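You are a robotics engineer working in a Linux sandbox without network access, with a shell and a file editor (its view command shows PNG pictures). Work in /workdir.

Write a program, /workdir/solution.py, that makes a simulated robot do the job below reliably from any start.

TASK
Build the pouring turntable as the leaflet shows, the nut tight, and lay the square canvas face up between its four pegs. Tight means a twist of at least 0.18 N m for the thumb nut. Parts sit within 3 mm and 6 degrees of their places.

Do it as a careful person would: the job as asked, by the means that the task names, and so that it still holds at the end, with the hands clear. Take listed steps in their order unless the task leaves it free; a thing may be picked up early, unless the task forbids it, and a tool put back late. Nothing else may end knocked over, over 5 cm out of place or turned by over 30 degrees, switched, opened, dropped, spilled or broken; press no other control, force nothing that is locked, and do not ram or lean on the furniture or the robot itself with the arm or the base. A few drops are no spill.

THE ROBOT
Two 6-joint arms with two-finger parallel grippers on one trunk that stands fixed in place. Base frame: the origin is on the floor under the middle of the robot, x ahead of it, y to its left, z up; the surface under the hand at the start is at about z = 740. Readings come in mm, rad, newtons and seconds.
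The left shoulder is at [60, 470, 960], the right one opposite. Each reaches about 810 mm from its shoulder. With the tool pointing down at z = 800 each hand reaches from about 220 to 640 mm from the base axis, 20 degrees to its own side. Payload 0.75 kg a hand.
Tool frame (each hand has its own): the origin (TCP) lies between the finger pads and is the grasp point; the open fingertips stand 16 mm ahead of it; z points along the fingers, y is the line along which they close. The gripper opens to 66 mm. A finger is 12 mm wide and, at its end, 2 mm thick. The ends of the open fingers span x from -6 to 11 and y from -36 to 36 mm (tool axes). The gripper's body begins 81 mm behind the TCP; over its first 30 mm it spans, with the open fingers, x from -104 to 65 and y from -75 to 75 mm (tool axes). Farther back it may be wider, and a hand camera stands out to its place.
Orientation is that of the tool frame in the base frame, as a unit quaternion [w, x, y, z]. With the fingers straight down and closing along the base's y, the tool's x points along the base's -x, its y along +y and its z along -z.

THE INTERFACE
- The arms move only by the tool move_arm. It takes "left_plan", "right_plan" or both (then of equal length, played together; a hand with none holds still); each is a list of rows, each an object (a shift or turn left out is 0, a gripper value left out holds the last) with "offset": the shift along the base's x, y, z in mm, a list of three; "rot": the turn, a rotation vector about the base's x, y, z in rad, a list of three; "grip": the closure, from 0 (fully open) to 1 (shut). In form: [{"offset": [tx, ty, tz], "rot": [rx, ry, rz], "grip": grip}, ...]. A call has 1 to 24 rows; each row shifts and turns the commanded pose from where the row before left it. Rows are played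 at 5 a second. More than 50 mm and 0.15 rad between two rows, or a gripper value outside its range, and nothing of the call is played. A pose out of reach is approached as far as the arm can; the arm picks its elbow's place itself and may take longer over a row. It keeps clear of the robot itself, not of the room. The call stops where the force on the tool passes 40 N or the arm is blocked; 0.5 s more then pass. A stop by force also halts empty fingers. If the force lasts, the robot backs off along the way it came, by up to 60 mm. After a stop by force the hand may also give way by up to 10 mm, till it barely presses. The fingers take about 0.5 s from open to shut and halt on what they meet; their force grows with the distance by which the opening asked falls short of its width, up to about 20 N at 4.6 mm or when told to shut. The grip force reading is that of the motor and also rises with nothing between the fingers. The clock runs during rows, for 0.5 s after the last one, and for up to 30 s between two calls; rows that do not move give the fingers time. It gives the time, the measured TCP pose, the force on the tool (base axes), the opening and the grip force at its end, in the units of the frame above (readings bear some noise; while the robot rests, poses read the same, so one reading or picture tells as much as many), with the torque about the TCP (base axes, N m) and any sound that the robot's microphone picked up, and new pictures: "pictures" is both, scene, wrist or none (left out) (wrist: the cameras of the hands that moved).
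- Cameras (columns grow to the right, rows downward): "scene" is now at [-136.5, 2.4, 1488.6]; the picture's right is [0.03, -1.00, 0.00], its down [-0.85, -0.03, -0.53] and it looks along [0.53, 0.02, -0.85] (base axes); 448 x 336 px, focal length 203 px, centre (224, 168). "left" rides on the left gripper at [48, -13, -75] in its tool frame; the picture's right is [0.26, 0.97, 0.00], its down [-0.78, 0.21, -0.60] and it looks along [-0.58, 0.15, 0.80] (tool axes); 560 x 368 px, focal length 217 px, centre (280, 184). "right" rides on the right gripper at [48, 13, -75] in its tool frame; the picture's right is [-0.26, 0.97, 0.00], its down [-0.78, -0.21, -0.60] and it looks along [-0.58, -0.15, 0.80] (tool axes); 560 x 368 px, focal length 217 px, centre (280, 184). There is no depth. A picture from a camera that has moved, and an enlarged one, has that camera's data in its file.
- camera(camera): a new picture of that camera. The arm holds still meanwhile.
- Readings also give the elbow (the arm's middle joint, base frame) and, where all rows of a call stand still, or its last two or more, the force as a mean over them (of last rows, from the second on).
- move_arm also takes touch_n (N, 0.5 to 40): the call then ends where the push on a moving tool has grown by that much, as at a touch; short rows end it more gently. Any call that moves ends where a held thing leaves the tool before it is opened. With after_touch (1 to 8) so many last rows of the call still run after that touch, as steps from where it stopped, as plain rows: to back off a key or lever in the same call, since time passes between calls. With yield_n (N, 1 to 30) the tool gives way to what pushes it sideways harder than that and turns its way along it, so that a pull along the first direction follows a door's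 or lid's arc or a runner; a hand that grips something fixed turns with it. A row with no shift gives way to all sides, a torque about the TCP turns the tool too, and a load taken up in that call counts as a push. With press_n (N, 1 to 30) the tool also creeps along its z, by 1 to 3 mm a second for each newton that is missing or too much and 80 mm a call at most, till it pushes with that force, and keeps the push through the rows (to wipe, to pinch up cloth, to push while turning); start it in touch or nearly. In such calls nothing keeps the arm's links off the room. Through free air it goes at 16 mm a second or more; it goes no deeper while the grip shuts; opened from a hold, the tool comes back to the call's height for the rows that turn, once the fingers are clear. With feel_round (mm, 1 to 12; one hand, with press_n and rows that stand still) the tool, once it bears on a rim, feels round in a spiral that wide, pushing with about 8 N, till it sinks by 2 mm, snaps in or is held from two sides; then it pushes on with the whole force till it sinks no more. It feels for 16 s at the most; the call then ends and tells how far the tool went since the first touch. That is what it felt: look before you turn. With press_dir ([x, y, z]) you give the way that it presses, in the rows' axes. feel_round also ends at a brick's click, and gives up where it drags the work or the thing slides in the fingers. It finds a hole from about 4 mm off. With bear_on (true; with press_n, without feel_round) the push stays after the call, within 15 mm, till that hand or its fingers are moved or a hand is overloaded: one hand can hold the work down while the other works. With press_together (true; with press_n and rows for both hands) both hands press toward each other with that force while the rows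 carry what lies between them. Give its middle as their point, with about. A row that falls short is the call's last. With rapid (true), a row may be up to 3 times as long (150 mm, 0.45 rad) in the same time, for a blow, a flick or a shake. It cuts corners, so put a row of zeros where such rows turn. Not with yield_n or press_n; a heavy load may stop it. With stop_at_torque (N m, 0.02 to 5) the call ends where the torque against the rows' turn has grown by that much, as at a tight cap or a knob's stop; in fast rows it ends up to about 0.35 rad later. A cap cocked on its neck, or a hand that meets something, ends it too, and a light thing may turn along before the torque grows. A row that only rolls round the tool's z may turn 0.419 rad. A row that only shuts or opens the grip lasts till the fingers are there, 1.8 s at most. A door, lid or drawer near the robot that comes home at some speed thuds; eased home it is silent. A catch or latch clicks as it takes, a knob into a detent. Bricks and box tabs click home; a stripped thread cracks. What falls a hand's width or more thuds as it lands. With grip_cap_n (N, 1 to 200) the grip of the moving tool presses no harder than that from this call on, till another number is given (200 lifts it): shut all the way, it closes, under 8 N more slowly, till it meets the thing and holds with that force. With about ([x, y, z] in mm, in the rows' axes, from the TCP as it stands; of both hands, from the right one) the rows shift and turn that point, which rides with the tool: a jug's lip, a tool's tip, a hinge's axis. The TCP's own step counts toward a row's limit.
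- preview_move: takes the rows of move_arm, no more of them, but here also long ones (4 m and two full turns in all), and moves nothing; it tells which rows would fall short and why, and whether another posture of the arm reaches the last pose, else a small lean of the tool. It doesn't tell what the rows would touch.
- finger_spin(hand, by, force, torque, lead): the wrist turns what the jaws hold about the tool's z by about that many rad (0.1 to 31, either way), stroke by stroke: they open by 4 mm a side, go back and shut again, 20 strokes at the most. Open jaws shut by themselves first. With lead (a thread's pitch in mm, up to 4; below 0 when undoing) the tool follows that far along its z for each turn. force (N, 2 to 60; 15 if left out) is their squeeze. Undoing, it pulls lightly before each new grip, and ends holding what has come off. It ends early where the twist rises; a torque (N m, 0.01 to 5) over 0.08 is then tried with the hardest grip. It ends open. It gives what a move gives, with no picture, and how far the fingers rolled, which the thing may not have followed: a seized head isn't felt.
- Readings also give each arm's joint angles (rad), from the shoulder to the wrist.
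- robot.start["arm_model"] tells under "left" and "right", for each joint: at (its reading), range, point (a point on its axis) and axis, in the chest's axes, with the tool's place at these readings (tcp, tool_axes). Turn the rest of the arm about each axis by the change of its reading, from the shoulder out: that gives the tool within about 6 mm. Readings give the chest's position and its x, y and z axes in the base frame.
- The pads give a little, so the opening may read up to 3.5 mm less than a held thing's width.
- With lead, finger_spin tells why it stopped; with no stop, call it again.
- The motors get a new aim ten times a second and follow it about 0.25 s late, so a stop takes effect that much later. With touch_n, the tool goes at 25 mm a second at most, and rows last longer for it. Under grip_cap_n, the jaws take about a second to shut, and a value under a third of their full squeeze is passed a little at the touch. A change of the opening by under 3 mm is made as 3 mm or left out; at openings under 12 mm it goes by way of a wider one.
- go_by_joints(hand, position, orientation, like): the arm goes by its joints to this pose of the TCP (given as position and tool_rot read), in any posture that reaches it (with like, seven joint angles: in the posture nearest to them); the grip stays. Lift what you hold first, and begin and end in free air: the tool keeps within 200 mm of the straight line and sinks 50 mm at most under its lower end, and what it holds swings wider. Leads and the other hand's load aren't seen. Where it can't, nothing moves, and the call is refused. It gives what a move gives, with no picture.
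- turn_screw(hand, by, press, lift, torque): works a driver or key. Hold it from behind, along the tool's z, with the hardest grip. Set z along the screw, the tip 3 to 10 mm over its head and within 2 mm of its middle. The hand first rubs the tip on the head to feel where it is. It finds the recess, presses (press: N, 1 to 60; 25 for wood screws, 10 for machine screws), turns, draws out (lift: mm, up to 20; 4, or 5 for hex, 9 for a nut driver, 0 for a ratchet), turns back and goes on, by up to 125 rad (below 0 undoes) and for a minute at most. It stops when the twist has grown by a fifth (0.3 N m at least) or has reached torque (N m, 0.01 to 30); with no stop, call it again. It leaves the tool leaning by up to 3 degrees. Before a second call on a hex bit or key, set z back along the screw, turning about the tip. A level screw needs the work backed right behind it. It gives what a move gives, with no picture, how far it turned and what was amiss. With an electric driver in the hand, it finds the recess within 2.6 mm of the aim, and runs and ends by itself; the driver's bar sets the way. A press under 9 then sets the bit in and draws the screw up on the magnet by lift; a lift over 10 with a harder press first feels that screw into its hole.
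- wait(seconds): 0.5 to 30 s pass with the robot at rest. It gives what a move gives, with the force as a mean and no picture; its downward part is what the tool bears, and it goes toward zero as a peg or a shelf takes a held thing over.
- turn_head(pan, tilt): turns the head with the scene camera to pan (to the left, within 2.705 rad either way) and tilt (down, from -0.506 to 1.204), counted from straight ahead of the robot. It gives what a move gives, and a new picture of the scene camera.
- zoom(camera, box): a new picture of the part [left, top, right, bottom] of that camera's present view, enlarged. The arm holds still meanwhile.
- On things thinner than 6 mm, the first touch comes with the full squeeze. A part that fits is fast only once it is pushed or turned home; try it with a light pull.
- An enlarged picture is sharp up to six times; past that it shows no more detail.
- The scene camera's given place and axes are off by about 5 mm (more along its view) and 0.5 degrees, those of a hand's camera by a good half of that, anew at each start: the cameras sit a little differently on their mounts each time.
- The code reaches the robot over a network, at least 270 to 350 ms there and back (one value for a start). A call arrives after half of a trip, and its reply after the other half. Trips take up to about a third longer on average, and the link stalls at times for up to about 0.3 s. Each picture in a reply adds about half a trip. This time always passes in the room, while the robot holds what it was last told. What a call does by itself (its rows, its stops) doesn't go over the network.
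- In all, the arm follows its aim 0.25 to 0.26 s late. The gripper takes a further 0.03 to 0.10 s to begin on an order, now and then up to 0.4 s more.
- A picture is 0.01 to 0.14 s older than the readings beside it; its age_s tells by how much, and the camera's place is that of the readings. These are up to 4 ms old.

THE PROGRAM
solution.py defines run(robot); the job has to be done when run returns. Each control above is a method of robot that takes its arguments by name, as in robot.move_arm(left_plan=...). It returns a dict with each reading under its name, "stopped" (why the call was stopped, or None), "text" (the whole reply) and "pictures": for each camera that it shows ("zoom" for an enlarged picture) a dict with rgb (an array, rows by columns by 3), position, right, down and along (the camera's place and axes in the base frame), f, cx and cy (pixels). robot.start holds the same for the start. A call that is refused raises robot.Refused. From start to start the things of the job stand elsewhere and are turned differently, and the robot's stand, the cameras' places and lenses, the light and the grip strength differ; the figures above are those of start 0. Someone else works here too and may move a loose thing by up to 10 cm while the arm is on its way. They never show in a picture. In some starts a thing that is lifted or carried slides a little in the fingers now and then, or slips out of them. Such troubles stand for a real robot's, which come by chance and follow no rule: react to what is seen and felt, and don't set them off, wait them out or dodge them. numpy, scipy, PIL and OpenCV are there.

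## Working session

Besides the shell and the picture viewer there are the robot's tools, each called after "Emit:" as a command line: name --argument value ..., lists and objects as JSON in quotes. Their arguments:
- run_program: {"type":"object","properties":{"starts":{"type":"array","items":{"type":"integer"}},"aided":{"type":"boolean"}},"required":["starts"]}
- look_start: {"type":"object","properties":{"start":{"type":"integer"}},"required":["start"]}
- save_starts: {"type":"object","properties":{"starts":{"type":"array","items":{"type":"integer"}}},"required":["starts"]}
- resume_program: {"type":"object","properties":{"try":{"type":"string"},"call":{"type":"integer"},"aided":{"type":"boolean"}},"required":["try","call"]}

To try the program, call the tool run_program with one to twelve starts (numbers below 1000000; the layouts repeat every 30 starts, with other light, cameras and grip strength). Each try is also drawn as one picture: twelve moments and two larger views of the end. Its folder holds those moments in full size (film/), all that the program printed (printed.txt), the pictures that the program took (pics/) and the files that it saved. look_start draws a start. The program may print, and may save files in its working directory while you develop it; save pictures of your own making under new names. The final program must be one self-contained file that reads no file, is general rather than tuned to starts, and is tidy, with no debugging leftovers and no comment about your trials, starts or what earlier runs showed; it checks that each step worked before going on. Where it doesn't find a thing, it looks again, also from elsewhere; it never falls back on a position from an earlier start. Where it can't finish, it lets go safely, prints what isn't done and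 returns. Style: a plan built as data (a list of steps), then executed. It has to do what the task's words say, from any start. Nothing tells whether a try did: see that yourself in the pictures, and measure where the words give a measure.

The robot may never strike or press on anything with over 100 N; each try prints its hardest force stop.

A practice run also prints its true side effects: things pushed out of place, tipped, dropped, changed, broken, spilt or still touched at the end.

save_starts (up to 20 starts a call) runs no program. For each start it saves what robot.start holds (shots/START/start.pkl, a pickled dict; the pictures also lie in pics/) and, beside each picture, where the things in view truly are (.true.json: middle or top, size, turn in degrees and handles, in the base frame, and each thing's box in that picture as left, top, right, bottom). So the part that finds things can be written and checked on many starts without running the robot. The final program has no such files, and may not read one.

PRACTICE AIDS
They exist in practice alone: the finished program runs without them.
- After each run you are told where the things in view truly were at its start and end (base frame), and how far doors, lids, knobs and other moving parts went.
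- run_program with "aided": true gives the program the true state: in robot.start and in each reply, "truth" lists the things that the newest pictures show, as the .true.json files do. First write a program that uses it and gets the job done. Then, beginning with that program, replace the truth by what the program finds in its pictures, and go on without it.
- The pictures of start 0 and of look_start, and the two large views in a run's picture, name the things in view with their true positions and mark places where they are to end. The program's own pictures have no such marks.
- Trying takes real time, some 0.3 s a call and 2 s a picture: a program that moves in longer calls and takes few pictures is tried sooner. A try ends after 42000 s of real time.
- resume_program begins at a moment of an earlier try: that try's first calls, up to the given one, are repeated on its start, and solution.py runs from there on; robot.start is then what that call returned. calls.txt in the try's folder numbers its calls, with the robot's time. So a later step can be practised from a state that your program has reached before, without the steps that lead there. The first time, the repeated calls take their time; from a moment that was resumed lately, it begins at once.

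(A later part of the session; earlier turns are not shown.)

Emit:
run_program --starts '[64,65,68,73,60,61,62,63,69,74]' --aided true

```text
start 64: the program ran to its end; ended at 1279 s after 748 calls; force stops 0; side effects: none; picture: runs/057_start64/film.png
truly, at the start (base frame, mm): spindle foot middle [299.0, 42.0, 771.0], turned 170.0 degrees; turntable hub middle [427.0, 100.0, 765.0], turned -170.0 degrees; blue cross arm middle [280.0, -203.0, 747.0], turned -84.0 degrees; steel washer middle [480.0, -96.0, 757.0], turned -86.0 degrees; canvas peg middle [360.0, -123.0, 763.0], turned -94.0 degrees; canvas peg middle [356.0, -178.0, 763.0], turned -94.0 degrees; canvas peg middle [352.0, -233.0, 763.0], turned -94.0 degrees; canvas peg middle [315.0, -346.0, 759.0], turned 127.0 degrees; square blank canvas middle [415.0, 253.0, 788.0], turned -115.0 degrees; thumb nut middle [474.0, -170.0, 753.0], turned 104.0 degrees; peg block middle [354.0, -205.0, 748.0], turned -94.0 degrees; washer board middle [482.0, -126.0, 748.0], turned -86.0 degrees; leaflet middle [676.0, 50.0, 873.0], turned -75.0 degrees
truly, at the end (base frame, mm): spindle foot middle [299.0, 43.0, 771.0], turned 170.0 degrees; thrust bearing middle [299.0, 43.0, 775.0], turned -92.0 degrees; turntable hub middle [299.0, 42.0, 806.0], turned 99.0 degrees; blue cross arm middle [299.0, 43.0, 816.0], turned 25.0 degrees; pink cross arm middle [300.0, 43.0, 816.0], turned 115.0 degrees; canvas peg middle [225.0, 8.0, 830.0], turned -69.0 degrees; canvas peg middle [335.0, -31.0, 830.0], turned -23.0 degrees; canvas peg middle [264.0, 117.0, 830.0], turned 5.0 degrees; canvas peg middle [373.0, 78.0, 830.0], turned -117.0 degrees; square blank canvas middle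 [300.0, 43.0, 844.0], turned -155.0 degrees; canvas stand block middle [417.0, 250.0, 760.0], turned -115.0 degrees; peg block middle [352.0, -209.0, 748.0], turned -94.0 degrees; washer board middle [483.0, -131.0, 748.0], turned -85.0 degrees
Trying to put the pink arm across it: the pink arm is not where it should be.
Trying to put the pink arm across it: the pink arm is not where it should be.
Trying to put the pink arm across it: no pink arm is to be found.
Trying to put the pink arm across it: the pink arm is not where it should be.
The nut is tight at 0.35 N m.
The turntable is built and the canvas lies on it.
cpu 111

start 65: the program ran to its end; ended at 982 s after 633 calls; force stops 0; side effects: none; picture: runs/057_start65/film.png
truly, at the start (base frame, mm): spindle foot middle [354.0, 31.0, 771.0], turned -78.0 degrees; thrust bearing middle [236.0, 296.0, 745.0], turned 44.0 degrees; turntable hub middle [216.0, 142.0, 765.0], turned -173.0 degrees; blue cross arm middle [262.0, -210.0, 747.0], turned 89.0 degrees; steel washer middle [497.0, -104.0, 757.0], turned -92.0 degrees; canvas peg middle [362.0, -115.0, 763.0], turned -103.0 degrees; canvas peg middle [349.0, -168.0, 763.0], turned -103.0 degrees; canvas peg middle [337.0, -222.0, 763.0], turned -103.0 degrees; canvas peg middle [324.0, -275.0, 763.0], turned -103.0 degrees; square blank canvas middle [391.0, 306.0, 788.0], turned -104.0 degrees; thumb nut middle [495.0, -159.0, 753.0], turned -92.0 degrees; peg block middle [343.0, -195.0, 748.0], turned -103.0 degrees; washer board middle [496.0, -134.0, 748.0], turned -92.0 degrees; canvas stand block middle [391.0, 306.0, 760.0], turned -104.0 degrees
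truly, at the end (base frame, mm): spindle foot middle [354.0, 31.0, 771.0], turned -78.0 degrees; thrust bearing middle [354.0, 31.0, 775.0], turned 87.0 degrees; turntable hub middle [354.0, 31.0, 806.0], turned 133.0 degrees; blue cross arm middle [354.0, 32.0, 816.0], turned -154.0 degrees; pink cross arm middle [354.0, 32.0, 816.0], turned 117.0 degrees; canvas peg middle [280.0, -4.0, 830.0], turned -78.0 degrees; canvas peg middle [317.0, 105.0, 830.0], turned -19.0 degrees; canvas peg middle [391.0, -41.0, 830.0], turned -32.0 degrees; canvas peg middle [427.0, 68.0, 830.0], turned 104.0 degrees; square blank canvas middle [353.0, 32.0, 844.0], turned -154.0 degrees; canvas stand block middle [391.0, 306.0, 760.0], turned -104.0 degrees; peg block middle [341.0, -199.0, 748.0], turned -103.0 degrees; washer board middle [496.0, -134.0, 748.0], turned -92.0 degrees
The nut is tight at 0.25 N m.
The turntable is built and the canvas lies on it.
cpu 43

start 68: the program ran to its end; ended at 1093 s after 698 calls; force stops 0; side effects: none; picture: runs/057_start68/film.png
truly, at the start (base frame, mm): spindle foot middle [341.0, 27.0, 771.0], turned -83.0 degrees; thrust bearing middle [379.0, 201.0, 745.0], turned 112.0 degrees; turntable hub middle [272.0, 154.0, 765.0], turned -102.0 degrees; blue cross arm middle [271.0, -212.0, 747.0], turned -89.0 degrees; canvas peg middle [332.0, -110.0, 763.0], turned -87.0 degrees; canvas peg middle [335.0, -164.0, 763.0], turned -87.0 degrees; canvas peg middle [337.0, -219.0, 763.0], turned -87.0 degrees; canvas peg middle [321.0, -337.0, 759.0], turned 17.0 degrees; square blank canvas middle [390.0, 304.0, 788.0], turned -65.0 degrees; thumb nut middle [453.0, -157.0, 753.0], turned -174.0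 degrees; washer board middle [483.0, -142.0, 748.0], turned -107.0 degrees; peg block middle [336.0, -192.0, 748.0], turned -87.0 degrees; canvas stand block middle [390.0, 304.0, 760.0], turned -65.0 degrees; leaflet middle [701.0, 172.0, 873.0], turned -83.0 degrees
truly, at the end (base frame, mm): spindle foot middle [341.0, 27.0, 771.0], turned -83.0 degrees; turntable hub middle [341.0, 27.0, 806.0], turned 111.0 degrees; blue cross arm middle [341.0, 28.0, 816.0], turned 15.0 degrees; pink cross arm middle [341.0, 28.0, 816.0], turned 106.0 degrees; steel washer middle [341.0, 27.0, 824.0], turned -73.0 degrees; canvas peg middle [262.0, 7.0, 830.0], turned -133.0 degrees; canvas peg middle [363.0, -51.0, 830.0], turned -27.0 degrees; canvas peg middle [319.0, 107.0, 830.0], turned 138.0 degrees; canvas peg middle [420.0, 48.0, 830.0], turned -40.0 degrees; square blank canvas middle [342.0, 29.0, 844.0], turned -75.0 degrees; canvas stand block middle [389.0, 306.0, 760.0], turned -66.0 degrees; peg block middle [338.0, -187.0, 748.0], turned -87.0 degrees; washer board middle [479.0, -138.0, 748.0], turned -108.0 degrees
The nut is tight at 0.29 N m.
The turntable is built and the canvas lies on it.
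cpu 49

start 73: the program ran to its end; ended at 1535 s after 915 calls; force stops 0; side effects: none; picture: runs/057_start73/film.png
truly, at the start (base frame, mm): spindle foot middle [465.0, 104.0, 771.0], turned 169.0 degrees; turntable hub middle [285.0, 132.0, 765.0], turned 19.0 degrees; blue cross arm middle [287.0, -177.0, 747.0], turned -88.0 degrees; pink cross arm middle [204.0, -212.0, 747.0], turned -92.0 degrees; steel washer middle [469.0, -90.0, 757.0], turned -113.0 degrees; canvas peg middle [355.0, -42.0, 763.0], turned -88.0 degrees; canvas peg middle [356.0, -97.0, 763.0], turned -88.0 degrees; canvas peg middle [358.0, -152.0, 763.0], turned -88.0 degrees; canvas peg middle [320.0, -403.0, 759.0], turned -130.0 degrees; square blank canvas middle [422.0, 315.0, 788.0], turned -88.0 degrees; thumb nut middle [435.0, -151.0, 753.0], turned 164.0 degrees; peg block middle [357.0, -124.0, 748.0], turned -88.0 degrees; washer board middle [457.0, -118.0, 748.0], turned -113.0 degrees; canvas stand block middle [422.0, 315.0, 760.0], turned -88.0 degrees; leaflet middle [668.0, 5.0, 873.0], turned -88.0 degrees
truly, at the end (base frame, mm): spindle foot middle [294.0, 72.0, 771.0], turned 171.0 degrees; turntable hub middle [294.0, 71.0, 806.0], turned -99.0 degrees; blue cross arm middle [295.0, 72.0, 816.0], turned 16.0 degrees; pink cross arm middle [295.0, 72.0, 816.0], turned 107.0 degrees; canvas peg middle [271.0, 150.0, 830.0], turned -116.0 degrees; canvas peg middle [216.0, 49.0, 830.0], turned -74.0 degrees; canvas peg middle [373.0, 95.0, 830.0], turned -163.0 degrees; canvas peg middle [319.0, -6.0, 830.0], turned -166.0 degrees; square blank canvas middle [294.0, 71.0, 844.0], turned -74.0 degrees; canvas stand block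 middle [422.0, 315.0, 760.0], turned -88.0 degrees; peg block middle [355.0, -126.0, 748.0], turned -89.0 degrees; washer board middle [457.0, -118.0, 748.0], turned -113.0 degrees
Trying to put the thrust bearing on the spindle: no bearing is to be found.
Trying to put the washer on the stud: the washer is not where it should be.
The nut is tight at 0.26 N m.
Trying to put a peg into the second hole of the pink arm: the peg cannot be passed to the other hand.
Trying to put a peg into the second hole of the pink arm: the peg cannot be passed to the other hand.
Trying to put a peg into the second hole of the pink arm: the peg cannot be passed to the other hand.
Trying to put a peg into the second hole of the pink arm: the peg cannot be passed to the other hand.
Trying to put a peg into the second hole of the pink arm: the peg cannot be passed to the other hand.
The turntable is built and the canvas lies on it.
cpu 113

start 60: the program ran to its end; ended at 547 s after 332 calls; force stops 0; side effects: none; picture: runs/057_start60/film.png
truly, at the start (base frame, mm): spindle foot middle [435.0, 88.0, 771.0], turned 36.0 degrees; thrust bearing middle [267.0, 98.0, 745.0], turned -167.0 degrees; turntable hub middle [245.0, 301.0, 765.0], turned -17.0 degrees; blue cross arm middle [273.0, -108.0, 747.0], turned 87.0 degrees; pink cross arm middle [199.0, -198.0, 747.0], turned -82.0 degrees; steel washer middle [459.0, -136.0, 757.0], turned -75.0 degrees; canvas peg middle [363.0, -133.0, 763.0], turned -101.0 degrees; canvas peg middle [353.0, -187.0, 763.0], turned -101.0 degrees; canvas peg middle [343.0, -241.0, 763.0], turned -101.0 degrees; canvas peg middle [333.0, -295.0, 763.0], turned -101.0 degrees; square blank canvas middle [424.0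, 327.0, 788.0], turned -82.0 degrees; thumb nut middle [474.0, -189.0, 753.0], turned -75.0 degrees; peg block middle [348.0, -214.0, 748.0], turned -101.0 degrees; washer board middle [467.0, -165.0, 748.0], turned -75.0 degrees; canvas stand block middle [424.0, 327.0, 760.0], turned -82.0 degrees
truly, at the end (base frame, mm): spindle foot middle [384.0, -10.0, 771.0], turned 39.0 degrees; turntable hub middle [384.0, -10.0, 806.0], turned -138.0 degrees; blue cross arm middle [385.0, -10.0, 816.0], turned -157.0 degrees; pink cross arm middle [199.0, -198.0, 747.0], turned -82.0 degrees; steel washer middle [384.0, -11.0, 817.0], turned -49.0 degrees; canvas peg middle [363.0, -133.0, 763.0], turned -101.0 degrees; canvas peg middle [353.0, -187.0, 763.0], turned -101.0 degrees; canvas peg middle [343.0, -241.0, 763.0], turned -101.0 degrees; canvas peg middle [333.0, -295.0, 763.0], turned -101.0 degrees; square blank canvas middle [424.0, 327.0, 788.0], turned -82.0 degrees; thumb nut middle [384.0, -10.0, 837.0], turned 170.0 degrees; canvas stand block middle [424.0, 327.0, 760.0], turned -82.0 degrees; peg block middle [348.0, -214.0, 748.0], turned -101.0 degrees; washer board middle [467.0, -166.0, 748.0], turned -75.0 degrees
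Trying to screw the thumb nut tight: the turntable cannot be held still.
Trying to screw the thumb nut tight: the turntable cannot be held still.
Trying to screw the thumb nut tight: the turntable cannot be held still.
Trying to screw the thumb nut tight: the turntable cannot be held still.
Trying to screw the thumb nut tight: the turntable cannot be held still.
Trying to screw the thumb nut tight: the turntable cannot be held still.
Not done: screw the thumb nut tight; put a peg into the first hole of the blue arm; put a peg into the second hole of the blue arm; put a peg into the first hole of the pink arm; put a peg into the second hole of the pink arm; lay the canvas between the pegs
cpu 50

start 61: the program ran to its end; ended at 966 s after 643 calls; force stops 0; side effects: none; picture: runs/057_start61/film.png
truly, at the start (base frame, mm): spindle foot middle [344.0, -26.0, 771.0], turned -52.0 degrees; thrust bearing middle [523.0, -56.0, 745.0], turned -89.0 degrees; turntable hub middle [344.0, 352.0, 765.0], turned -14.0 degrees; blue cross arm middle [320.0, -379.0, 747.0], turned -89.0 degrees; pink cross arm middle [247.0, -329.0, 747.0], turned -87.0 degrees; canvas peg middle [385.0, -186.0, 763.0], turned -86.0 degrees; canvas peg middle [388.0, -240.0, 763.0], turned -86.0 degrees; canvas peg middle [392.0, -295.0, 763.0], turned -86.0 degrees; canvas peg middle [396.0, -350.0, 763.0], turned -86.0 degrees; square blank canvas middle [337.0, 189.0, 788.0], turned -84.0 degrees; thumb nut middle [563.0, -297.0, 753.0], turned -82.0 degrees; canvas stand block middle [337.0, 189.0, 760.0], turned -84.0 degrees; peg block middle [390.0, -268.0, 748.0], turned -86.0 degrees; washer board middle [559.0, -273.0, 748.0], turned -82.0 degrees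; leaflet middle [664.0, 65.0, 873.0], turned -91.0 degrees
truly, at the end (base frame, mm): spindle foot middle [344.0, -26.0, 771.0], turned -52.0 degrees; thrust bearing middle [344.0, -25.0, 775.0], turned -176.0 degrees; turntable hub middle [344.0, -25.0, 806.0], turned -105.0 degrees; blue cross arm middle [345.0, -25.0, 816.0], turned 111.0 degrees; pink cross arm middle [345.0, -25.0, 816.0], turned 21.0 degrees; canvas peg middle [315.0, 51.0, 830.0], turned -109.0 degrees; canvas peg middle [374.0, -101.0, 831.0], turned -80.0 degrees; canvas peg middle [268.0, -54.0, 830.0], turned -94.0 degrees; canvas peg middle [421.0, 4.0, 830.0], turned 25.0 degrees; square blank canvas middle [345.0, -24.0, 844.0], turned -69.0 degrees; peg block middle [388.0, -270.0, 748.0], turned -86.0 degrees; canvas stand block middle [337.0, 189.0, 760.0], turned -84.0 degrees; washer board middle [560.0, -273.0, 748.0], turned -82.0 degrees
The nut is tight at 0.27 N m.
The turntable is built and the canvas lies on it.
cpu 40

start 62: the program ran to its end; ended at 1138 s after 713 calls; force stops 0; side effects: none; picture: runs/057_start62/film.png
truly, at the start (base frame, mm): spindle foot middle [515.0, 95.0, 771.0], turned -102.0 degrees; thrust bearing middle [390.0, 299.0, 745.0], turned 8.0 degrees; turntable hub middle [310.0, 244.0, 765.0], turned -131.0 degrees; blue cross arm middle [369.0, -142.0, 747.0], turned -90.0 degrees; pink cross arm middle [296.0, -191.0, 747.0], turned -92.0 degrees; steel washer middle [610.0, -69.0, 757.0], turned -101.0 degrees; canvas peg middle [456.0, -74.0, 763.0], turned -96.0 degrees; canvas peg middle [450.0, -129.0, 763.0], turned -96.0 degrees; canvas peg middle [444.0, -183.0, 763.0], turned -96.0 degrees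; canvas peg middle [456.0, -376.0, 759.0], turned -152.0 degrees; square blank canvas middle [520.0, 285.0, 788.0], turned -96.0 degrees; thumb nut middle [599.0, -123.0, 753.0], turned -101.0 degrees; peg block middle [447.0, -156.0, 748.0], turned -96.0 degrees; washer board middle [604.0, -98.0, 748.0], turned -101.0 degrees; canvas stand block middle [520.0, 285.0, 760.0], turned -96.0 degrees
truly, at the end (base frame, mm): spindle foot middle [305.0, 49.0, 771.0], turned -98.0 degrees; thrust bearing middle [304.0, 49.0, 775.0], turned 151.0 degrees; turntable hub middle [305.0, 49.0, 806.0], turned -114.0 degrees; blue cross arm middle [305.0, 50.0, 816.0], turned 22.0 degrees; pink cross arm middle [305.0, 50.0, 816.0], turned 112.0 degrees; canvas peg middle [335.0, -26.0, 830.0], turned -24.0 degrees; canvas peg middle [274.0, 125.0, 830.0], turned -15.0 degrees; canvas peg middle [229.0, 19.0, 831.0], turned -45.0 degrees; canvas peg middle [381.0, 80.0, 830.0], turned -159.0 degrees; square blank canvas middle [304.0, 50.0, 844.0], turned -159.0 degrees; canvas stand block middle [520.0, 285.0, 760.0], turned -96.0 degrees; peg block middle [445.0, -161.0, 748.0], turned -96.0 degrees
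The nut is tight at 0.31 N m.
The turntable is built and the canvas lies on it.
cpu 52

start 63: the program ran to its end; ended at 1043 s after 649 calls; force stops 0; side effects: none; picture: runs/057_start63/film.png
truly, at the start (base frame, mm): spindle foot middle [507.0, -1.0, 771.0], turned -178.0 degrees; thrust bearing middle [593.0, 180.0, 745.0], turned -141.0 degrees; turntable hub middle [275.0, 92.0, 765.0], turned -22.0 degrees; blue cross arm middle [312.0, -251.0, 747.0], turned 91.0 degrees; pink cross arm middle [253.0, -190.0, 747.0], turned -88.0 degrees; steel washer middle [561.0, -141.0, 757.0], turned -122.0 degrees; canvas peg middle [388.0, -108.0, 763.0], turned -90.0 degrees; canvas peg middle [388.0, -163.0, 763.0], turned -90.0 degrees; canvas peg middle [388.0, -218.0, 763.0], turned -90.0 degrees; canvas peg middle [508.0, -278.0, 759.0], turned 54.0 degrees; square blank canvas middle [419.0, 258.0, 788.0], turned -79.0 degrees; thumb nut middle [548.0, -204.0, 753.0], turned -61.0 degrees; peg block middle [388.0, -190.0, 748.0], turned -90.0 degrees; canvas stand block middle [419.0, 258.0, 760.0], turned -79.0 degrees; washer board middle [545.0, -167.0, 748.0], turned -122.0 degrees; leaflet middle [759.0, 111.0, 873.0], turned -87.0 degrees
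truly, at the end (base frame, mm): spindle foot middle [316.0, 31.0, 771.0], turned -180.0 degrees; turntable hub middle [316.0, 31.0, 806.0], turned -122.0 degrees; blue cross arm middle [316.0, 32.0, 816.0], turned -154.0 degrees; pink cross arm middle [316.0, 32.0, 816.0], turned 116.0 degrees; canvas peg middle [353.0, -42.0, 830.0], turned -125.0 degrees; canvas peg middle [280.0, 105.0, 830.0], turned -7.0 degrees; canvas peg middle [243.0, -4.0, 830.0], turned -109.0 degrees; canvas peg middle [390.0, 68.0, 830.0], turned 36.0 degrees; square blank canvas middle [316.0, 33.0, 844.0], turned -64.0 degrees; canvas stand block middle [419.0, 258.0, 760.0], turned -79.0 degrees; peg block middle [385.0, -194.0, 748.0], turned -90.0 degrees; washer board middle [548.0, -174.0, 748.0], turned -121.0 degrees
The nut is tight at 0.30 N m.
The turntable is built and the canvas lies on it.
cpu 49

start 69: the program ran to its end; ended at 1108 s after 702 calls; force stops 0; side effects: none; picture: runs/057_start69/film.png
truly, at the start (base frame, mm): spindle foot middle [462.0, 21.0, 771.0], turned 62.0 degrees; thrust bearing middle [404.0, 161.0, 745.0], turned -53.0 degrees; turntable hub middle [309.0, 249.0, 765.0], turned 4.0 degrees; blue cross arm middle [313.0, -167.0, 747.0], turned -89.0 degrees; pink cross arm middle [259.0, -175.0, 747.0], turned -92.0 degrees; canvas peg middle [415.0, -133.0, 763.0], turned -95.0 degrees; canvas peg middle [410.0, -187.0, 763.0], turned -95.0 degrees; canvas peg middle [404.0, -242.0, 763.0], turned -95.0 degrees; canvas peg middle [458.0, -371.0, 759.0], turned -109.0 degrees; square blank canvas middle [463.0, 273.0, 788.0], turned -113.0 degrees; thumb nut middle [543.0, -203.0, 753.0], turned -44.0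 degrees; peg block middle [407.0, -215.0, 748.0], turned -95.0 degrees; washer board middle [542.0, -164.0, 748.0], turned -89.0 degrees; leaflet middle [757.0, 89.0, 873.0], turned -102.0 degrees
truly, at the end (base frame, mm): spindle foot middle [296.0, 25.0, 771.0], turned 60.0 degrees; thrust bearing middle [296.0, 26.0, 775.0], turned -159.0 degrees; turntable hub middle [296.0, 25.0, 806.0], turned -49.0 degrees; blue cross arm middle [296.0, 26.0, 816.0], turned -159.0 degrees; pink cross arm middle [296.0, 26.0, 816.0], turned 110.0 degrees; steel washer middle [296.0, 26.0, 824.0], turned -13.0 degrees; canvas peg middle [267.0, 103.0, 830.0], turned -32.0 degrees; canvas peg middle [325.0, -50.0, 830.0], turned -15.0 degrees; canvas peg middle [372.0, 55.0, 830.0], turned 90.0 degrees; canvas peg middle [219.0, -3.0, 830.0], turned -103.0 degrees; square blank canvas middle [295.0, 26.0, 844.0], turned -160.0 degrees; thumb nut middle [296.0, 25.0, 830.0], turned -100.0 degrees; canvas stand block middle [463.0, 272.0, 760.0], turned -112.0 degrees; peg block middle [403.0, -219.0, 748.0], turned -94.0 degrees; washer board middle [542.0, -167.0, 748.0], turned -87.0 degrees
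The nut is tight at 0.25 N m.
The turntable is built and the canvas lies on it.
cpu 50

start 74: the program ran to its end; ended at 1079 s after 674 calls; force stops 0; side effects: none; picture: runs/057_start74/film.png
truly, at the start (base frame, mm): spindle foot middle [441.0, 54.0, 771.0], turned 162.0 degrees; thrust bearing middle [279.0, 253.0, 745.0], turned 10.0 degrees; turntable hub middle [219.0, 163.0, 765.0], turned 147.0 degrees; blue cross arm middle [280.0, -178.0, 747.0], turned -90.0 degrees; steel washer middle [468.0, -180.0, 757.0], turned -96.0 degrees; canvas peg middle [334.0, -122.0, 763.0], turned -87.0 degrees; canvas peg middle [337.0, -177.0, 763.0], turned -87.0 degrees; canvas peg middle [340.0, -232.0, 763.0], turned -87.0 degrees; canvas peg middle [308.0, -385.0, 759.0], turned -66.0 degrees; square blank canvas middle [433.0, 268.0, 788.0], turned -109.0 degrees; thumb nut middle [441.0, -233.0, 753.0], turned 63.0 degrees; peg block middle [339.0, -205.0, 748.0], turned -87.0 degrees; washer board middle [465.0, -209.0, 748.0], turned -96.0 degrees
truly, at the end (base frame, mm): spindle foot middle [307.0, 30.0, 771.0], turned 163.0 degrees; thrust bearing middle [307.0, 30.0, 775.0], turned 107.0 degrees; turntable hub middle [307.0, 30.0, 806.0], turned 157.0 degrees; blue cross arm middle [308.0, 31.0, 816.0], turned 22.0 degrees; pink cross arm middle [308.0, 31.0, 816.0], turned 112.0 degrees; steel washer middle [308.0, 30.0, 824.0], turned -29.0 degrees; canvas peg middle [338.0, -46.0, 830.0], turned -82.0 degrees; canvas peg middle [277.0, 106.0, 830.0], turned 174.0 degrees; canvas peg middle [232.0, 0.0, 830.0], turned -64.0 degrees; canvas peg middle [383.0, 62.0, 830.0], turned -104.0 degrees; square blank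 canvas middle [308.0, 32.0, 844.0], turned -157.0 degrees; canvas stand block middle [434.0, 272.0, 760.0], turned -111.0 degrees; peg block middle [337.0, -207.0, 748.0], turned -87.0 degrees; washer board middle [465.0, -210.0, 748.0], turned -96.0 degrees
The nut is tight at 0.26 N m.
The turntable is built and the canvas lies on it.
cpu 51
```

```bash
cd /workdir && cat dev/lg.sh; grep -n "^==" runs/057_start60/log.txt | head -30; dev/lg.sh 057_start60 "== put the pink" 220 | head -70
```

```text
#!/bin/bash
# lg.sh run [from-pattern] [width]
sed -n "/${2:-== put the thrust}/,\$p" /workdir/runs/$1/log.txt | grep -v "^  File\|^     *[~^]\|^    [a-zA-Z]\|Traceback" | sed 's/stopped in row //; s/; the commanded pose is now the measured one//; s/, or is held from two sides//' | cut -c1-${3:-230}
1:== find the parts 
98:== put the thrust bearing on the spindle bearing
111:== put the hub on the spindle hub
127:== slide the foot within reach of both hands 
135:== put the blue arm on the stud blue arm
148:== put the pink arm across it pink arm
152:== put the washer on the stud washer
165:== set the thumb nut on the stud nut
178:== screw the thumb nut tight nut
180:== recover
184:== screw the thumb nut tight nut
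186:== recover
190:== screw the thumb nut tight nut
192:== recover
196:== screw the thumb nut tight nut
198:== recover
202:== screw the thumb nut tight nut
204:== recover
208:== screw the thumb nut tight nut
== put the pink arm across it pink arm
#231 pic67 right: pink arm! 0.19/0.9, *foot 0.76/0.3(-1.5,-2.2,0.5), *blue arm 0.75/1.1(-0.9,-1.9,0.3)
#232 pic68 right: foot 0.70/0.8(-1.5,-2.1,0.5), *pink arm! 0.16/1.2(183.0,185.0,69.2)
   gauge pink arm [0. 0. 0. 0. 0. 0. 0. 0. 0. 0. 0. 0.] [ 0.34  0.17 -3.06] (183.3,184.8,66.2)
== put the washer on the stud washer
move washer right 0.31 lean 0.15
#235 pic69 right: foot 0.42/0.5(-1.3,-2.1,0.5), *washer 0.83/0.5(-1.4,-2.4,-0.0)
#241 pic70 right: foot 0.45/0.1(-1.3,-2.1,0.5), *washer 0.84/0.6(-1.4,-2.5,-0.0)
   left [-0.07  0.18  0.05]
#249 pic71 right: pink arm 0.54/3.1, *foot 0.69/1.4(-1.3,-2.1,0.5), *hub 0.62/1.3(-1.5,-2.3,0.7), *washer 0.77/1.3(-0.6,-2.1,1.1)
#252 pic72 right: *foot 0.63/1.5(-1.2,-2.1,0.5), *hub 0.55/0.4(-1.4,-2.3,0.7), *washer 0.83/0.4(-0.4,-1.9,1.3)
   lower 3 | 8.3 e0.6 F2 | 7.1 e0.6 F3 | 6.5 e0.3 F3
#259 pic73 right: *foot 0.67/1.4(-1.3,-1.9,0.5), *hub 0.59/0.7(-1.4,-2.1,0.7), *washer 0.84/0.4(-0.5,-1.9,1.4)
   miss [-0.21  0.17  6.18]
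#263 pic74 right: *foot 0.73/0.8(-1.3,-1.9,0.5), *hub 0.63/0.7(-1.4,-2.1,0.7)
#264 pic75 right: foot 0.81/0.6(-1.4,-1.9,0.5), *washer 0.87/1.1(-1.1,-1.5,1.3)
   gauge washer [0.87 0.   0.   0.  ] [ 0.18 -0.32 -5.68] (-1.1,-1.5,1.4)
== set the thumb nut on the stud nut
move nut right 1.19 lean 0.0
#267 pic76 right: foot 0.44/0.2(-1.3,-1.8,0.4), *nut 0.64/0.8(-2.2,-1.8,0.3)
#270 pic77 right: *nut 0.67/0.4(-2.1,-1.8,0.3)
   left [-0.07 -0.49  0.51]
#278 pic78 right: washer! 0.18/0.3, *foot 0.73/1.4(-1.3,-1.9,0.4), *hub 0.68/1.4(-1.6,-2.5,0.5), *nut 0.59/0.3(-0.4,-1.7,0.5)
#280 pic79 right: blue arm 0.78/4.9, washer! 0.17/0.9, *foot 0.77/1.4(-1.3,-1.9,0.4), *hub 0.66/1.5(-1.6,-2.4,0.5), *nut 0.62/0.4(-1.4,-2.1,1.5)
   lower 1
#289 pic80 right: blue arm! 0.79/6.2, *foot 0.83/1.3(-1.2,-2.0,0.5), *hub 0.69/1.9(-1.4,-2.4,-0.5), *nut 0.62/4.5(-1.1,-2.5,-1.3)
   miss [ 0.23  0.12 -0.8 ]
#295 pic81 right: blue arm 0.77/4.6, *foot 0.69/1.9(-1.1,-1.9,0.5), *hub 0.76/1.9(-1.1,-2.2,0.5)
#296 pic82 right: blue arm 0.76/4.6, pink arm! 0.27/0.5, foot 0.45/1.5(-1.1,-1.9,0.5), *nut 0.58/1.2(-1.2,-3.0,-0.4)
   gauge nut [0.57 0.57 0.58] [-0.31 -0.37  6.12] (-1.2,-2.9,-0.4)
== screw the thumb nut tight nut
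!! TROUBLE the turntable cannot be held still
== recover
#306 pic86 scene: 
#306 pic86 scene: foot 0.74/0.7(-1.0,-1.6,0.5)
#306 pic86 scene: foot 0.73/0.1(-1.0,-1.6,0.5)
== screw the thumb nut tight nut
!! TROUBLE the turntable cannot be held still
== recover
#312 pic90 scene: 
#312 pic90 scene: foot 0.73/0.7(-0.9,-1.4,0.5)
#312 pic90 scene: foot 0.71/0.1(-0.9,-1.5,0.5)
== screw the thumb nut tight nut
!! TROUBLE the turntable cannot be held still
== recover
#318 pic94 scene: 
#318 pic94 scene: foot 0.74/0.7(-0.9,-1.3,0.5)
#318 pic94 scene: foot 0.72/0.1(-0.9,-1.3,0.5)
== screw the thumb nut tight nut
!! TROUBLE the turntable cannot be held still
== recover
#324 pic98 scene: 
#324 pic98 scene: foot 0.73/0.7(-1.0,-1.3,0.5)
#324 pic98 scene: foot 0.67/0.1(-0.9,-1.3,0.5)
== screw the thumb nut tight nut
!! TROUBLE the turntable cannot be held still
== recover
#330 pic102 scene: 
#330 pic102 scene: foot 0.73/0.7(-0.9,-1.2,0.5)
#330 pic102 scene: foot 0.66/0.1(-0.9,-1.2,0.5)
== screw the thumb nut tight nut
!! TROUBLE the turntable cannot be held still
```

```bash
cd /workdir && cat src/85_skills.py | sed -n 1,330p
```

```text
# ---------------------------------------------------------------- working

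NUT_TORQUE = 0.25                       # N m
STROKES, STROKE = 30, 2.75              # how many at the most; how far the wrist rolls to either side


class Builder:
    """The robot's skills at this bench."""

    def __init__(self, robot):
        self.robot, self.bench = robot, Bench(robot)
        self.world = self.bench.world
        self.threaded = False       # whether the nut's thread has taken on the stud

    # ------------------------------------------------------------ checking

    def see(self, hand, *things, close_up=False, covered=()):
        """Looks at things, twice if need be, and fails if one is not where it should be.

        The hub and the foot, and any hidden part of the turntable, may fail so long as another part is made out.
        Those given as covered may fail if they are mostly hidden.
        """
        for holder in self.bench.hands:
            if holder.held in things:
                self.check_grip(holder)
                self.world.loosen(holder.held, [0.3, 0, 0.3, 0.003, 0.01, 0.003], inverse(holder.held.local) @ pose(t=PAD))
        things = covered + things
        wanted = list(dict.fromkeys(one for thing in things for one in (thing.root, thing)))
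        views = []
        for zoomed in (close_up, not close_up):
            matches = self.bench.look(hand, *wanted, close_up=zoomed)
            views.append(self.bench.view)
            made_out = {thing.root for thing, match in matches.items() if match}
            excused = lambda thing: (matches[thing].seen < 0.4 and (thing in covered or thing.root in made_out)
                                     or thing.name in ("hub", "foot") and thing.root in made_out)
            lost = [thing for thing in things if not (matches[thing] or excused(thing))]
            if not lost:
                return matches
        for thing in lost:
            if thing.parent is None or (thing.name in ("peg", "nut") and thing.root is not thing):
                self.bench.decoys.append((thing.name, thing.pose))
                self.bench.lose(thing)
                self.bench.discover(views, thing)
        raise Trouble(f"the {lost[0].name} is not where it should be")

    @staticmethod
    def grips(hand):
        return -5 < hand.arm.gap - GRIPS[hand.held.name].width < 2

    def check_grip(self, hand):
        if not self.grips(hand):
            raise Trouble(f"the {hand.held.name} is not in the fingers")

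    def gauge(self, hand, thing, seat, yaws):
        """How high a thing stands in its seat, by a close look at it; None if it is not there."""
        keyed, middle = bool(thing.shape.period), shift(z=thing.shape.face[2] / 2)
        spread = [0.3, 0.3, 2, 0.02 + 0.05 * keyed, 0.02 + 0.03 * keyed, 0.05 * keyed]
        guesses = [seat.place @ shift(z=z) @ turn_z(yaw) for z in np.arange(0, seat.depth + 2, 3) for yaw in yaws]
        self.world.put(thing, seat.base, guesses[0], [3, 3, 5, 0.03 + 0.05 * keyed, 0.03 + 0.03 * keyed, 0.1 * keyed], middle)
        try:
            self.see(hand, seat.base)
            self.bench.look(hand, thing, close_up=True)
        finally:
            self.bench.forget(thing)
        scores = []
        for guess in guesses:
            self.world.put(thing, seat.base, guess, spread, middle)
            match = self.world.fit(self.bench.view, thing, spread, commit=False)
            scores.append(match.score * bool(match))
        if max(scores) < 0.45:
            dlog('   gauge', thing.name, np.array(scores[:12]), 'NONE', tr(thing.name))
            self.bench.forget(thing)
            return None
        self.world.put(thing, seat.base, guesses[np.argmax(np.array(scores) > max(scores) - 0.025)], spread, middle)
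        self.world.fit(self.bench.view, thing, spread)
        dlog('   gauge', thing.name, np.array(scores[:12]), seat.miss(thing), _err(thing))
        return seat.miss(thing)[2]

    def find_in_seat(self, name, seat):
        """After a mishap: how high a part that was lost, or was let go there, stands in its seat; else None."""
        suspects = [thing for thing in self.bench.all(name) if not thing.known or apart(thing.pose, seat.pose) < 10]
        thing = max(suspects, key=lambda thing: thing.known, default=None)
        if thing is None or any(hand.held for hand in self.bench.hands):
            return None
        self.world.put(thing, seat.base, seat.place, np.zeros(6))
        try:
            hand = self.bench.watch([thing], 110 + thing.shape.radius, self.bench.hands)
        finally:
            self.bench.forget(thing)
        height = self.gauge(hand, thing, seat, np.arange(0, thing.shape.period, 0.1) if thing.shape.period else [0])
        if height is None:
            self.bench.discover([self.bench.view], thing)
            if thing.known and apart(thing.pose, seat.pose) < 3 and tilt(thing.pose) < 0.2:
                self.world.hand_over(thing, seat.base)
                return seat.miss(thing)[2]
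        return height

    # ------------------------------------------------------------ taking and putting

    def approach(self, hand, thing, hold, gap):
        """Brings the open hand down to a hold on a thing, by sight."""
        goal = lambda height: shift(z=height) @ thing.pose @ hold
        self.bench.make_way(hand)
        self.bench.travel(hand, goal(40), gap)
        self.see(hand, thing)
        hand.hover(goal(32))
        hand.go(goal(11))
        hand.hover(goal(8))
        self.see(hand, covered=(thing,))
        self.bench.handled.add(thing)
        *aside, sunk = hand.settle(goal(0))
        dlog('   left', np.r_[aside, sunk])
        if math.hypot(*aside) > 3 or sunk < -2.5:
            raise Trouble(f"the {hand.side} hand does not get to the {thing.name}")

    def slip_in(self, hand, thing, hold, gap):
        """Brings the open hand to a hold on a thing from the side, by sight."""
        goal = lambda distance: backed_off(thing.pose @ hold, distance)
        self.bench.travel(hand, shift(z=25) @ goal(55), gap)
        self.see(hand, thing)
        hand.go(goal(48))
        hand.hover(goal(42))
        self.see(hand, thing)
        self.bench.handled.add(thing)
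        hand.go(goal(4))
        hand.hover(goal(0))

    def seize(self, move):
        """Grips a thing from above."""
        hand, thing = move.hand, move.thing
        self.approach(hand, thing, move.hold, GRIPS[thing.name].opening)
        if thing.name == "washer" and not self.bench.is_on_rib(thing.pose):
            hand.touch_down()
        off = apply(inverse(hand.tool.pose), apply(thing.pose @ move.hold, PAD)) - PAD
        self.grasp(move, shift(off[0], 0, off[2]), [0.8, 0.25, 0.6, 0.01, 0.03, 0.01])

    def pick(self, move):
        self.seize(move)
        move.hand.rise(35)
        self.check_grip(move.hand)

    def grasp(self, move, off, spread, askew=0):
        """Shuts the fingers on a thing; askew is how much wider than itself it may at first hold them."""
        hand, thing = move.hand, move.thing
        hand.set_gap(0)
        if not -5 < hand.arm.gap - GRIPS[thing.name].width < 2 + askew:
            hand.set_gap(max(hand.arm.gap + 10, GRIPS[thing.name].opening))
            raise Trouble(f"the {thing.name} is not between the fingers")
        hand.held, hand.hold = thing, move.hold
        self.world.put(thing, hand.tool, off @ inverse(move.hold), spread, move.hold @ pose(t=PAD))

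    def aim(self, hand, seat):
        """Gives the tool's pose, as a function of the height at which the held thing is over its seat."""
        thing = hand.held
        cost, turn = plan_put(hand, thing, inverse(thing.local), seat, hand.arm.q)
        if math.isinf(cost):
            raise Trouble(f"the {thing.name} cannot be put down as it is held")
        return lambda height: shift(z=height) @ seat.pose @ turn @ inverse(thing.local)

    def lower(self, hand, seat, glide):
        """Lowers the held thing into its seat step by step; False if it meets something on the way.

        glide is the upward force that the arm's friction shows on a free way down.
        """
        offset = lambda: seat.pose[:3, 3] - hand.held.pose[:3, 3]
        heights = [-offset()[2]]
        dlog('   lower', round(glide))
        while heights[-1] > seat.drop + 0.6:
            inside = heights[-1] < seat.depth - 4
            hand.trim(offset() * (0.3 if inside else 0.8), min(heights[-1] - seat.drop + 0.5, 5 if inside else 2.5))
            heights.append(-offset()[2])
            LOG[-1] += f' | {heights[-1]:.1f} e{np.linalg.norm(offset()[:2]):.1f} F{hand.arm.force[2]:.0f}'
            stuck = lambda steps, progress: len(heights) > steps and heights[-1 - steps] - heights[-1] < progress
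            if hand.arm.force[2] > glide + (2 if stuck(1, 0.3) else 4.5) or stuck(5, 2):
                return heights[-1] < seat.home
        return True

    def insert(self, hand, seat, tries=4):
        """Carries the held thing to its seat and lowers it in."""
        thing, goal = hand.held, self.aim(hand, seat)
        both = [thing] if seat.base is None else [seat.base, thing]
        self.bench.make_way(hand)
        self.bench.travel(hand, goal(seat.depth + 30))
        for again in range(tries):
            if again:
                hand.rise(seat.depth + 30 - seat.miss(thing)[2])
            self.see(hand, *both, close_up=True)
            hand.go(goal(seat.depth + 12))
            glide = max(hand.arm.force[2], 1.0)
            hand.hover(goal(seat.depth + 10))
            self.see(hand, *both, close_up=True)
            hand.settle(goal(seat.depth + 3), 0.6)
            went_in = self.lower(hand, seat, glide)
            if not went_in and seat.base is not None:
                hand.feel_in()
                dlog('   felt', seat.miss(thing))
                went_in = self.lower(hand, seat, glide)
            self.bench.let_spin(0.02)
            if went_in and seat.push:
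                went_in = self.has_entered(hand, seat)
                if went_in and self.push_home(hand, seat, goal(0), seat.push) < 3.5:
                    return
            if went_in:
                self.see(hand, *both)
                *aside, height = seat.miss(thing)
                dlog('   miss', seat.miss(thing))
                caught = height < seat.depth - 1 or seat.base is None
                if height < seat.home + 0.5 and math.hypot(*aside) < (3 if caught else 1.3):
                    return
        raise Trouble(f"the {thing.name} does not go into its place")

    def has_entered(self, hand, seat):
        """Whether the held peg has begun to go in, rather than tipped the turntable by standing on the rim."""
        self.world.loosen(self.bench["hub"], [0, 0, 0.5, 0.04, 0.04, 0])
        try:
            self.see(hand, seat.base, hand.held)
            dlog('   entered', seat.miss(hand.held), 'tilt %.2f rotor %.3f' % (tilt(inverse(seat.pose) @ hand.held.pose), tilt(seat.pose)))
            return seat.miss(hand.held)[2] < seat.depth - 2.5 and tilt(inverse(seat.pose) @ hand.held.pose) < 0.2
        finally:
            self.bench.level_turntable()

    def push_home(self, hand, seat, goal, force):
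        """Pushes a part into a tight seat, following the seat as it gives; gives how far it stays out."""
        given = seat.pose @ seat.give
        short = hand.push(given @ inverse(seat.pose) @ goal, -force * given[:3, 2])
        self.bench.level_turntable()
        return short

    def seat_in(self, thing, seat):
        """Takes a thing to be right in its seat, turned as it is."""
        keyed = bool(thing.shape.period)
        turn = turn_z(keyed * heading(inverse(seat.pose) @ thing.pose))
        if seat.base is None:
            self.world.put(thing, None, shift(*seat.miss(thing)[:2] @ seat.place[:2, :2].T) @ seat.place @ turn,
                           [3, 3, 0.3, 0.003, 0.003, 0.03 * keyed])
        else:
            self.world.put(thing, seat.base, seat.place @ turn, [0.2, 0.2, 2, 0.004, 0.004, 0.02 * keyed])

    def let_go(self, hand, seat):
        thing = hand.held
        hand.arm.relax()
        hand.set_gap(GRIPS[thing.name].opening)
        hand.held = None
        self.seat_in(thing, seat)

    def is_down(self, hand, thing, seat):
        """Whether a part lies right down in its seat."""
        height = self.gauge(hand, thing, seat, [heading(inverse(seat.pose) @ thing.pose) * bool(thing.shape.period)])
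        if height is not None and height < 2:
            self.world.pin(thing, 2, seat.place[2, 3], 0.15)
            return True
        return False

    def put(self, hand, seat):
        """Puts the held thing into its seat, and checks from above that it lies there."""
        thing = hand.held
        self.insert(hand, seat)
        self.let_go(hand, seat)
        hand.rise(seat.depth + 25)
        if seat.base is None:
            self.see(hand, thing)
        elif not self.is_down(hand, thing, seat):
            height = self.find_in_seat(thing.name, seat)
            if height is None:
                raise Trouble(f"the {thing.name} did not stay in its place")
            if height > 2:
                self.press_down(self.bench.occupant(thing.name, seat), seat)

    def press_down(self, thing, seat):
        """Pushes down a part that hangs in its seat, with a fingertip on either side of its middle."""
        dlog('press down')
        self.seat_in(thing, seat)
        room, gap, over = Room(self.world), 16, shift(z=seat.depth + 4)
        hold = tool_pose((0, 0, thing.shape.face[2] + 4))
        _, turn, hand = min((easiest(hand, room, hand.cloud(gap), seat.pose @ over, ALL_ROUND, hold) + (hand,)
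                             for hand in self.bench.hands), key=lambda plan: plan[0])
        self.approach(hand, seat.base, seat.place @ over @ turn @ hold, gap)
        if seat.push:
            self.push_home(hand, seat, seat.pose @ turn @ hold, 1.3 * seat.push)
        else:
            hand.feel_in()
            self.bench.let_spin(0.05)
        hand.rise(seat.depth + 25)
        hand.set_gap(40)
        if not self.is_down(hand, thing, seat):
            raise Trouble(f"the {thing.name} is not right down")

    def take(self, name, seat, leans=LEANS):
        """Gets a thing of this name into a hand so that it can go into its seat; gives that hand."""
        hand = next((hand for hand in self.bench.hands if hand.held), None) or self.take_up(name, seat, leans)
        if hand.held.name != name:
            raise Trouble(f"the {hand.side} hand still holds the {hand.held.name}")
        return self.pass_over(hand, seat, leans) if lean_of(hand.hold) > 1 else hand

    def take_up(self, name, seat, leans):
        """Lifts the loose thing of this name that is easiest to bring to the seat; gives the hand."""
        examined, limit = [], BARELY
        for _ in range(6):
            loose = [thing for thing in self.bench.all(name) if thing.known and thing.parent is None]
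            if not loose:
                raise Trouble(f"no {name} is to be found")
            loose = list(filter(self.bench.is_on_turntable, loose)) or loose
            moves = [plan_move(self.bench, thing, thing.pose, seat, leans, limit=limit) for thing in loose]
            move = min(filter(None, moves), key=lambda move: move.cost + 3 * tilt(move.thing.pose), default=None)
            thing = move.thing if move else loose[0]
            may_be_tipped = name in TOPPLERS and not self.bench.in_block(thing) or self.bench.doubted.get(thing)
            if (may_be_tipped or not move and name in SMALL_PARTS) and thing not in examined:
                examined.append(thing)
                self.bench.examine(thing)
                continue
            if not move and tilt(thing.pose) > 0.4:
                move = plan_righting(self.bench, thing, seat, leans)
            if move:
                dlog('move', name, move.hand.side, round(move.cost, 2), 'lean', round(lean_of(move.hold), 2))
                self.pick(move)
                return move.hand
            if limit > BARELY:
                break
            if not (self.drag_out(thing, seat) or self.relay(thing, seat, leans)):
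                limit = 3 * BARELY
        raise Trouble(f"the {name} cannot be brought to its place")

    def pass_over(self, giver, seat, leans):
        """Holds a tipped part upright for the other hand, which takes it from above; gives that hand."""
        thing, taker = giver.held, self.bench.other(giver)
        _, meeting = plan_meeting(self.bench, giver, thing, giver.hold, seat, leans)
        if meeting is None:
            raise Trouble(f"the {thing.name} cannot be passed to the other hand")
        self.see(giver, thing)
        self.bench.make_way(giver)
```

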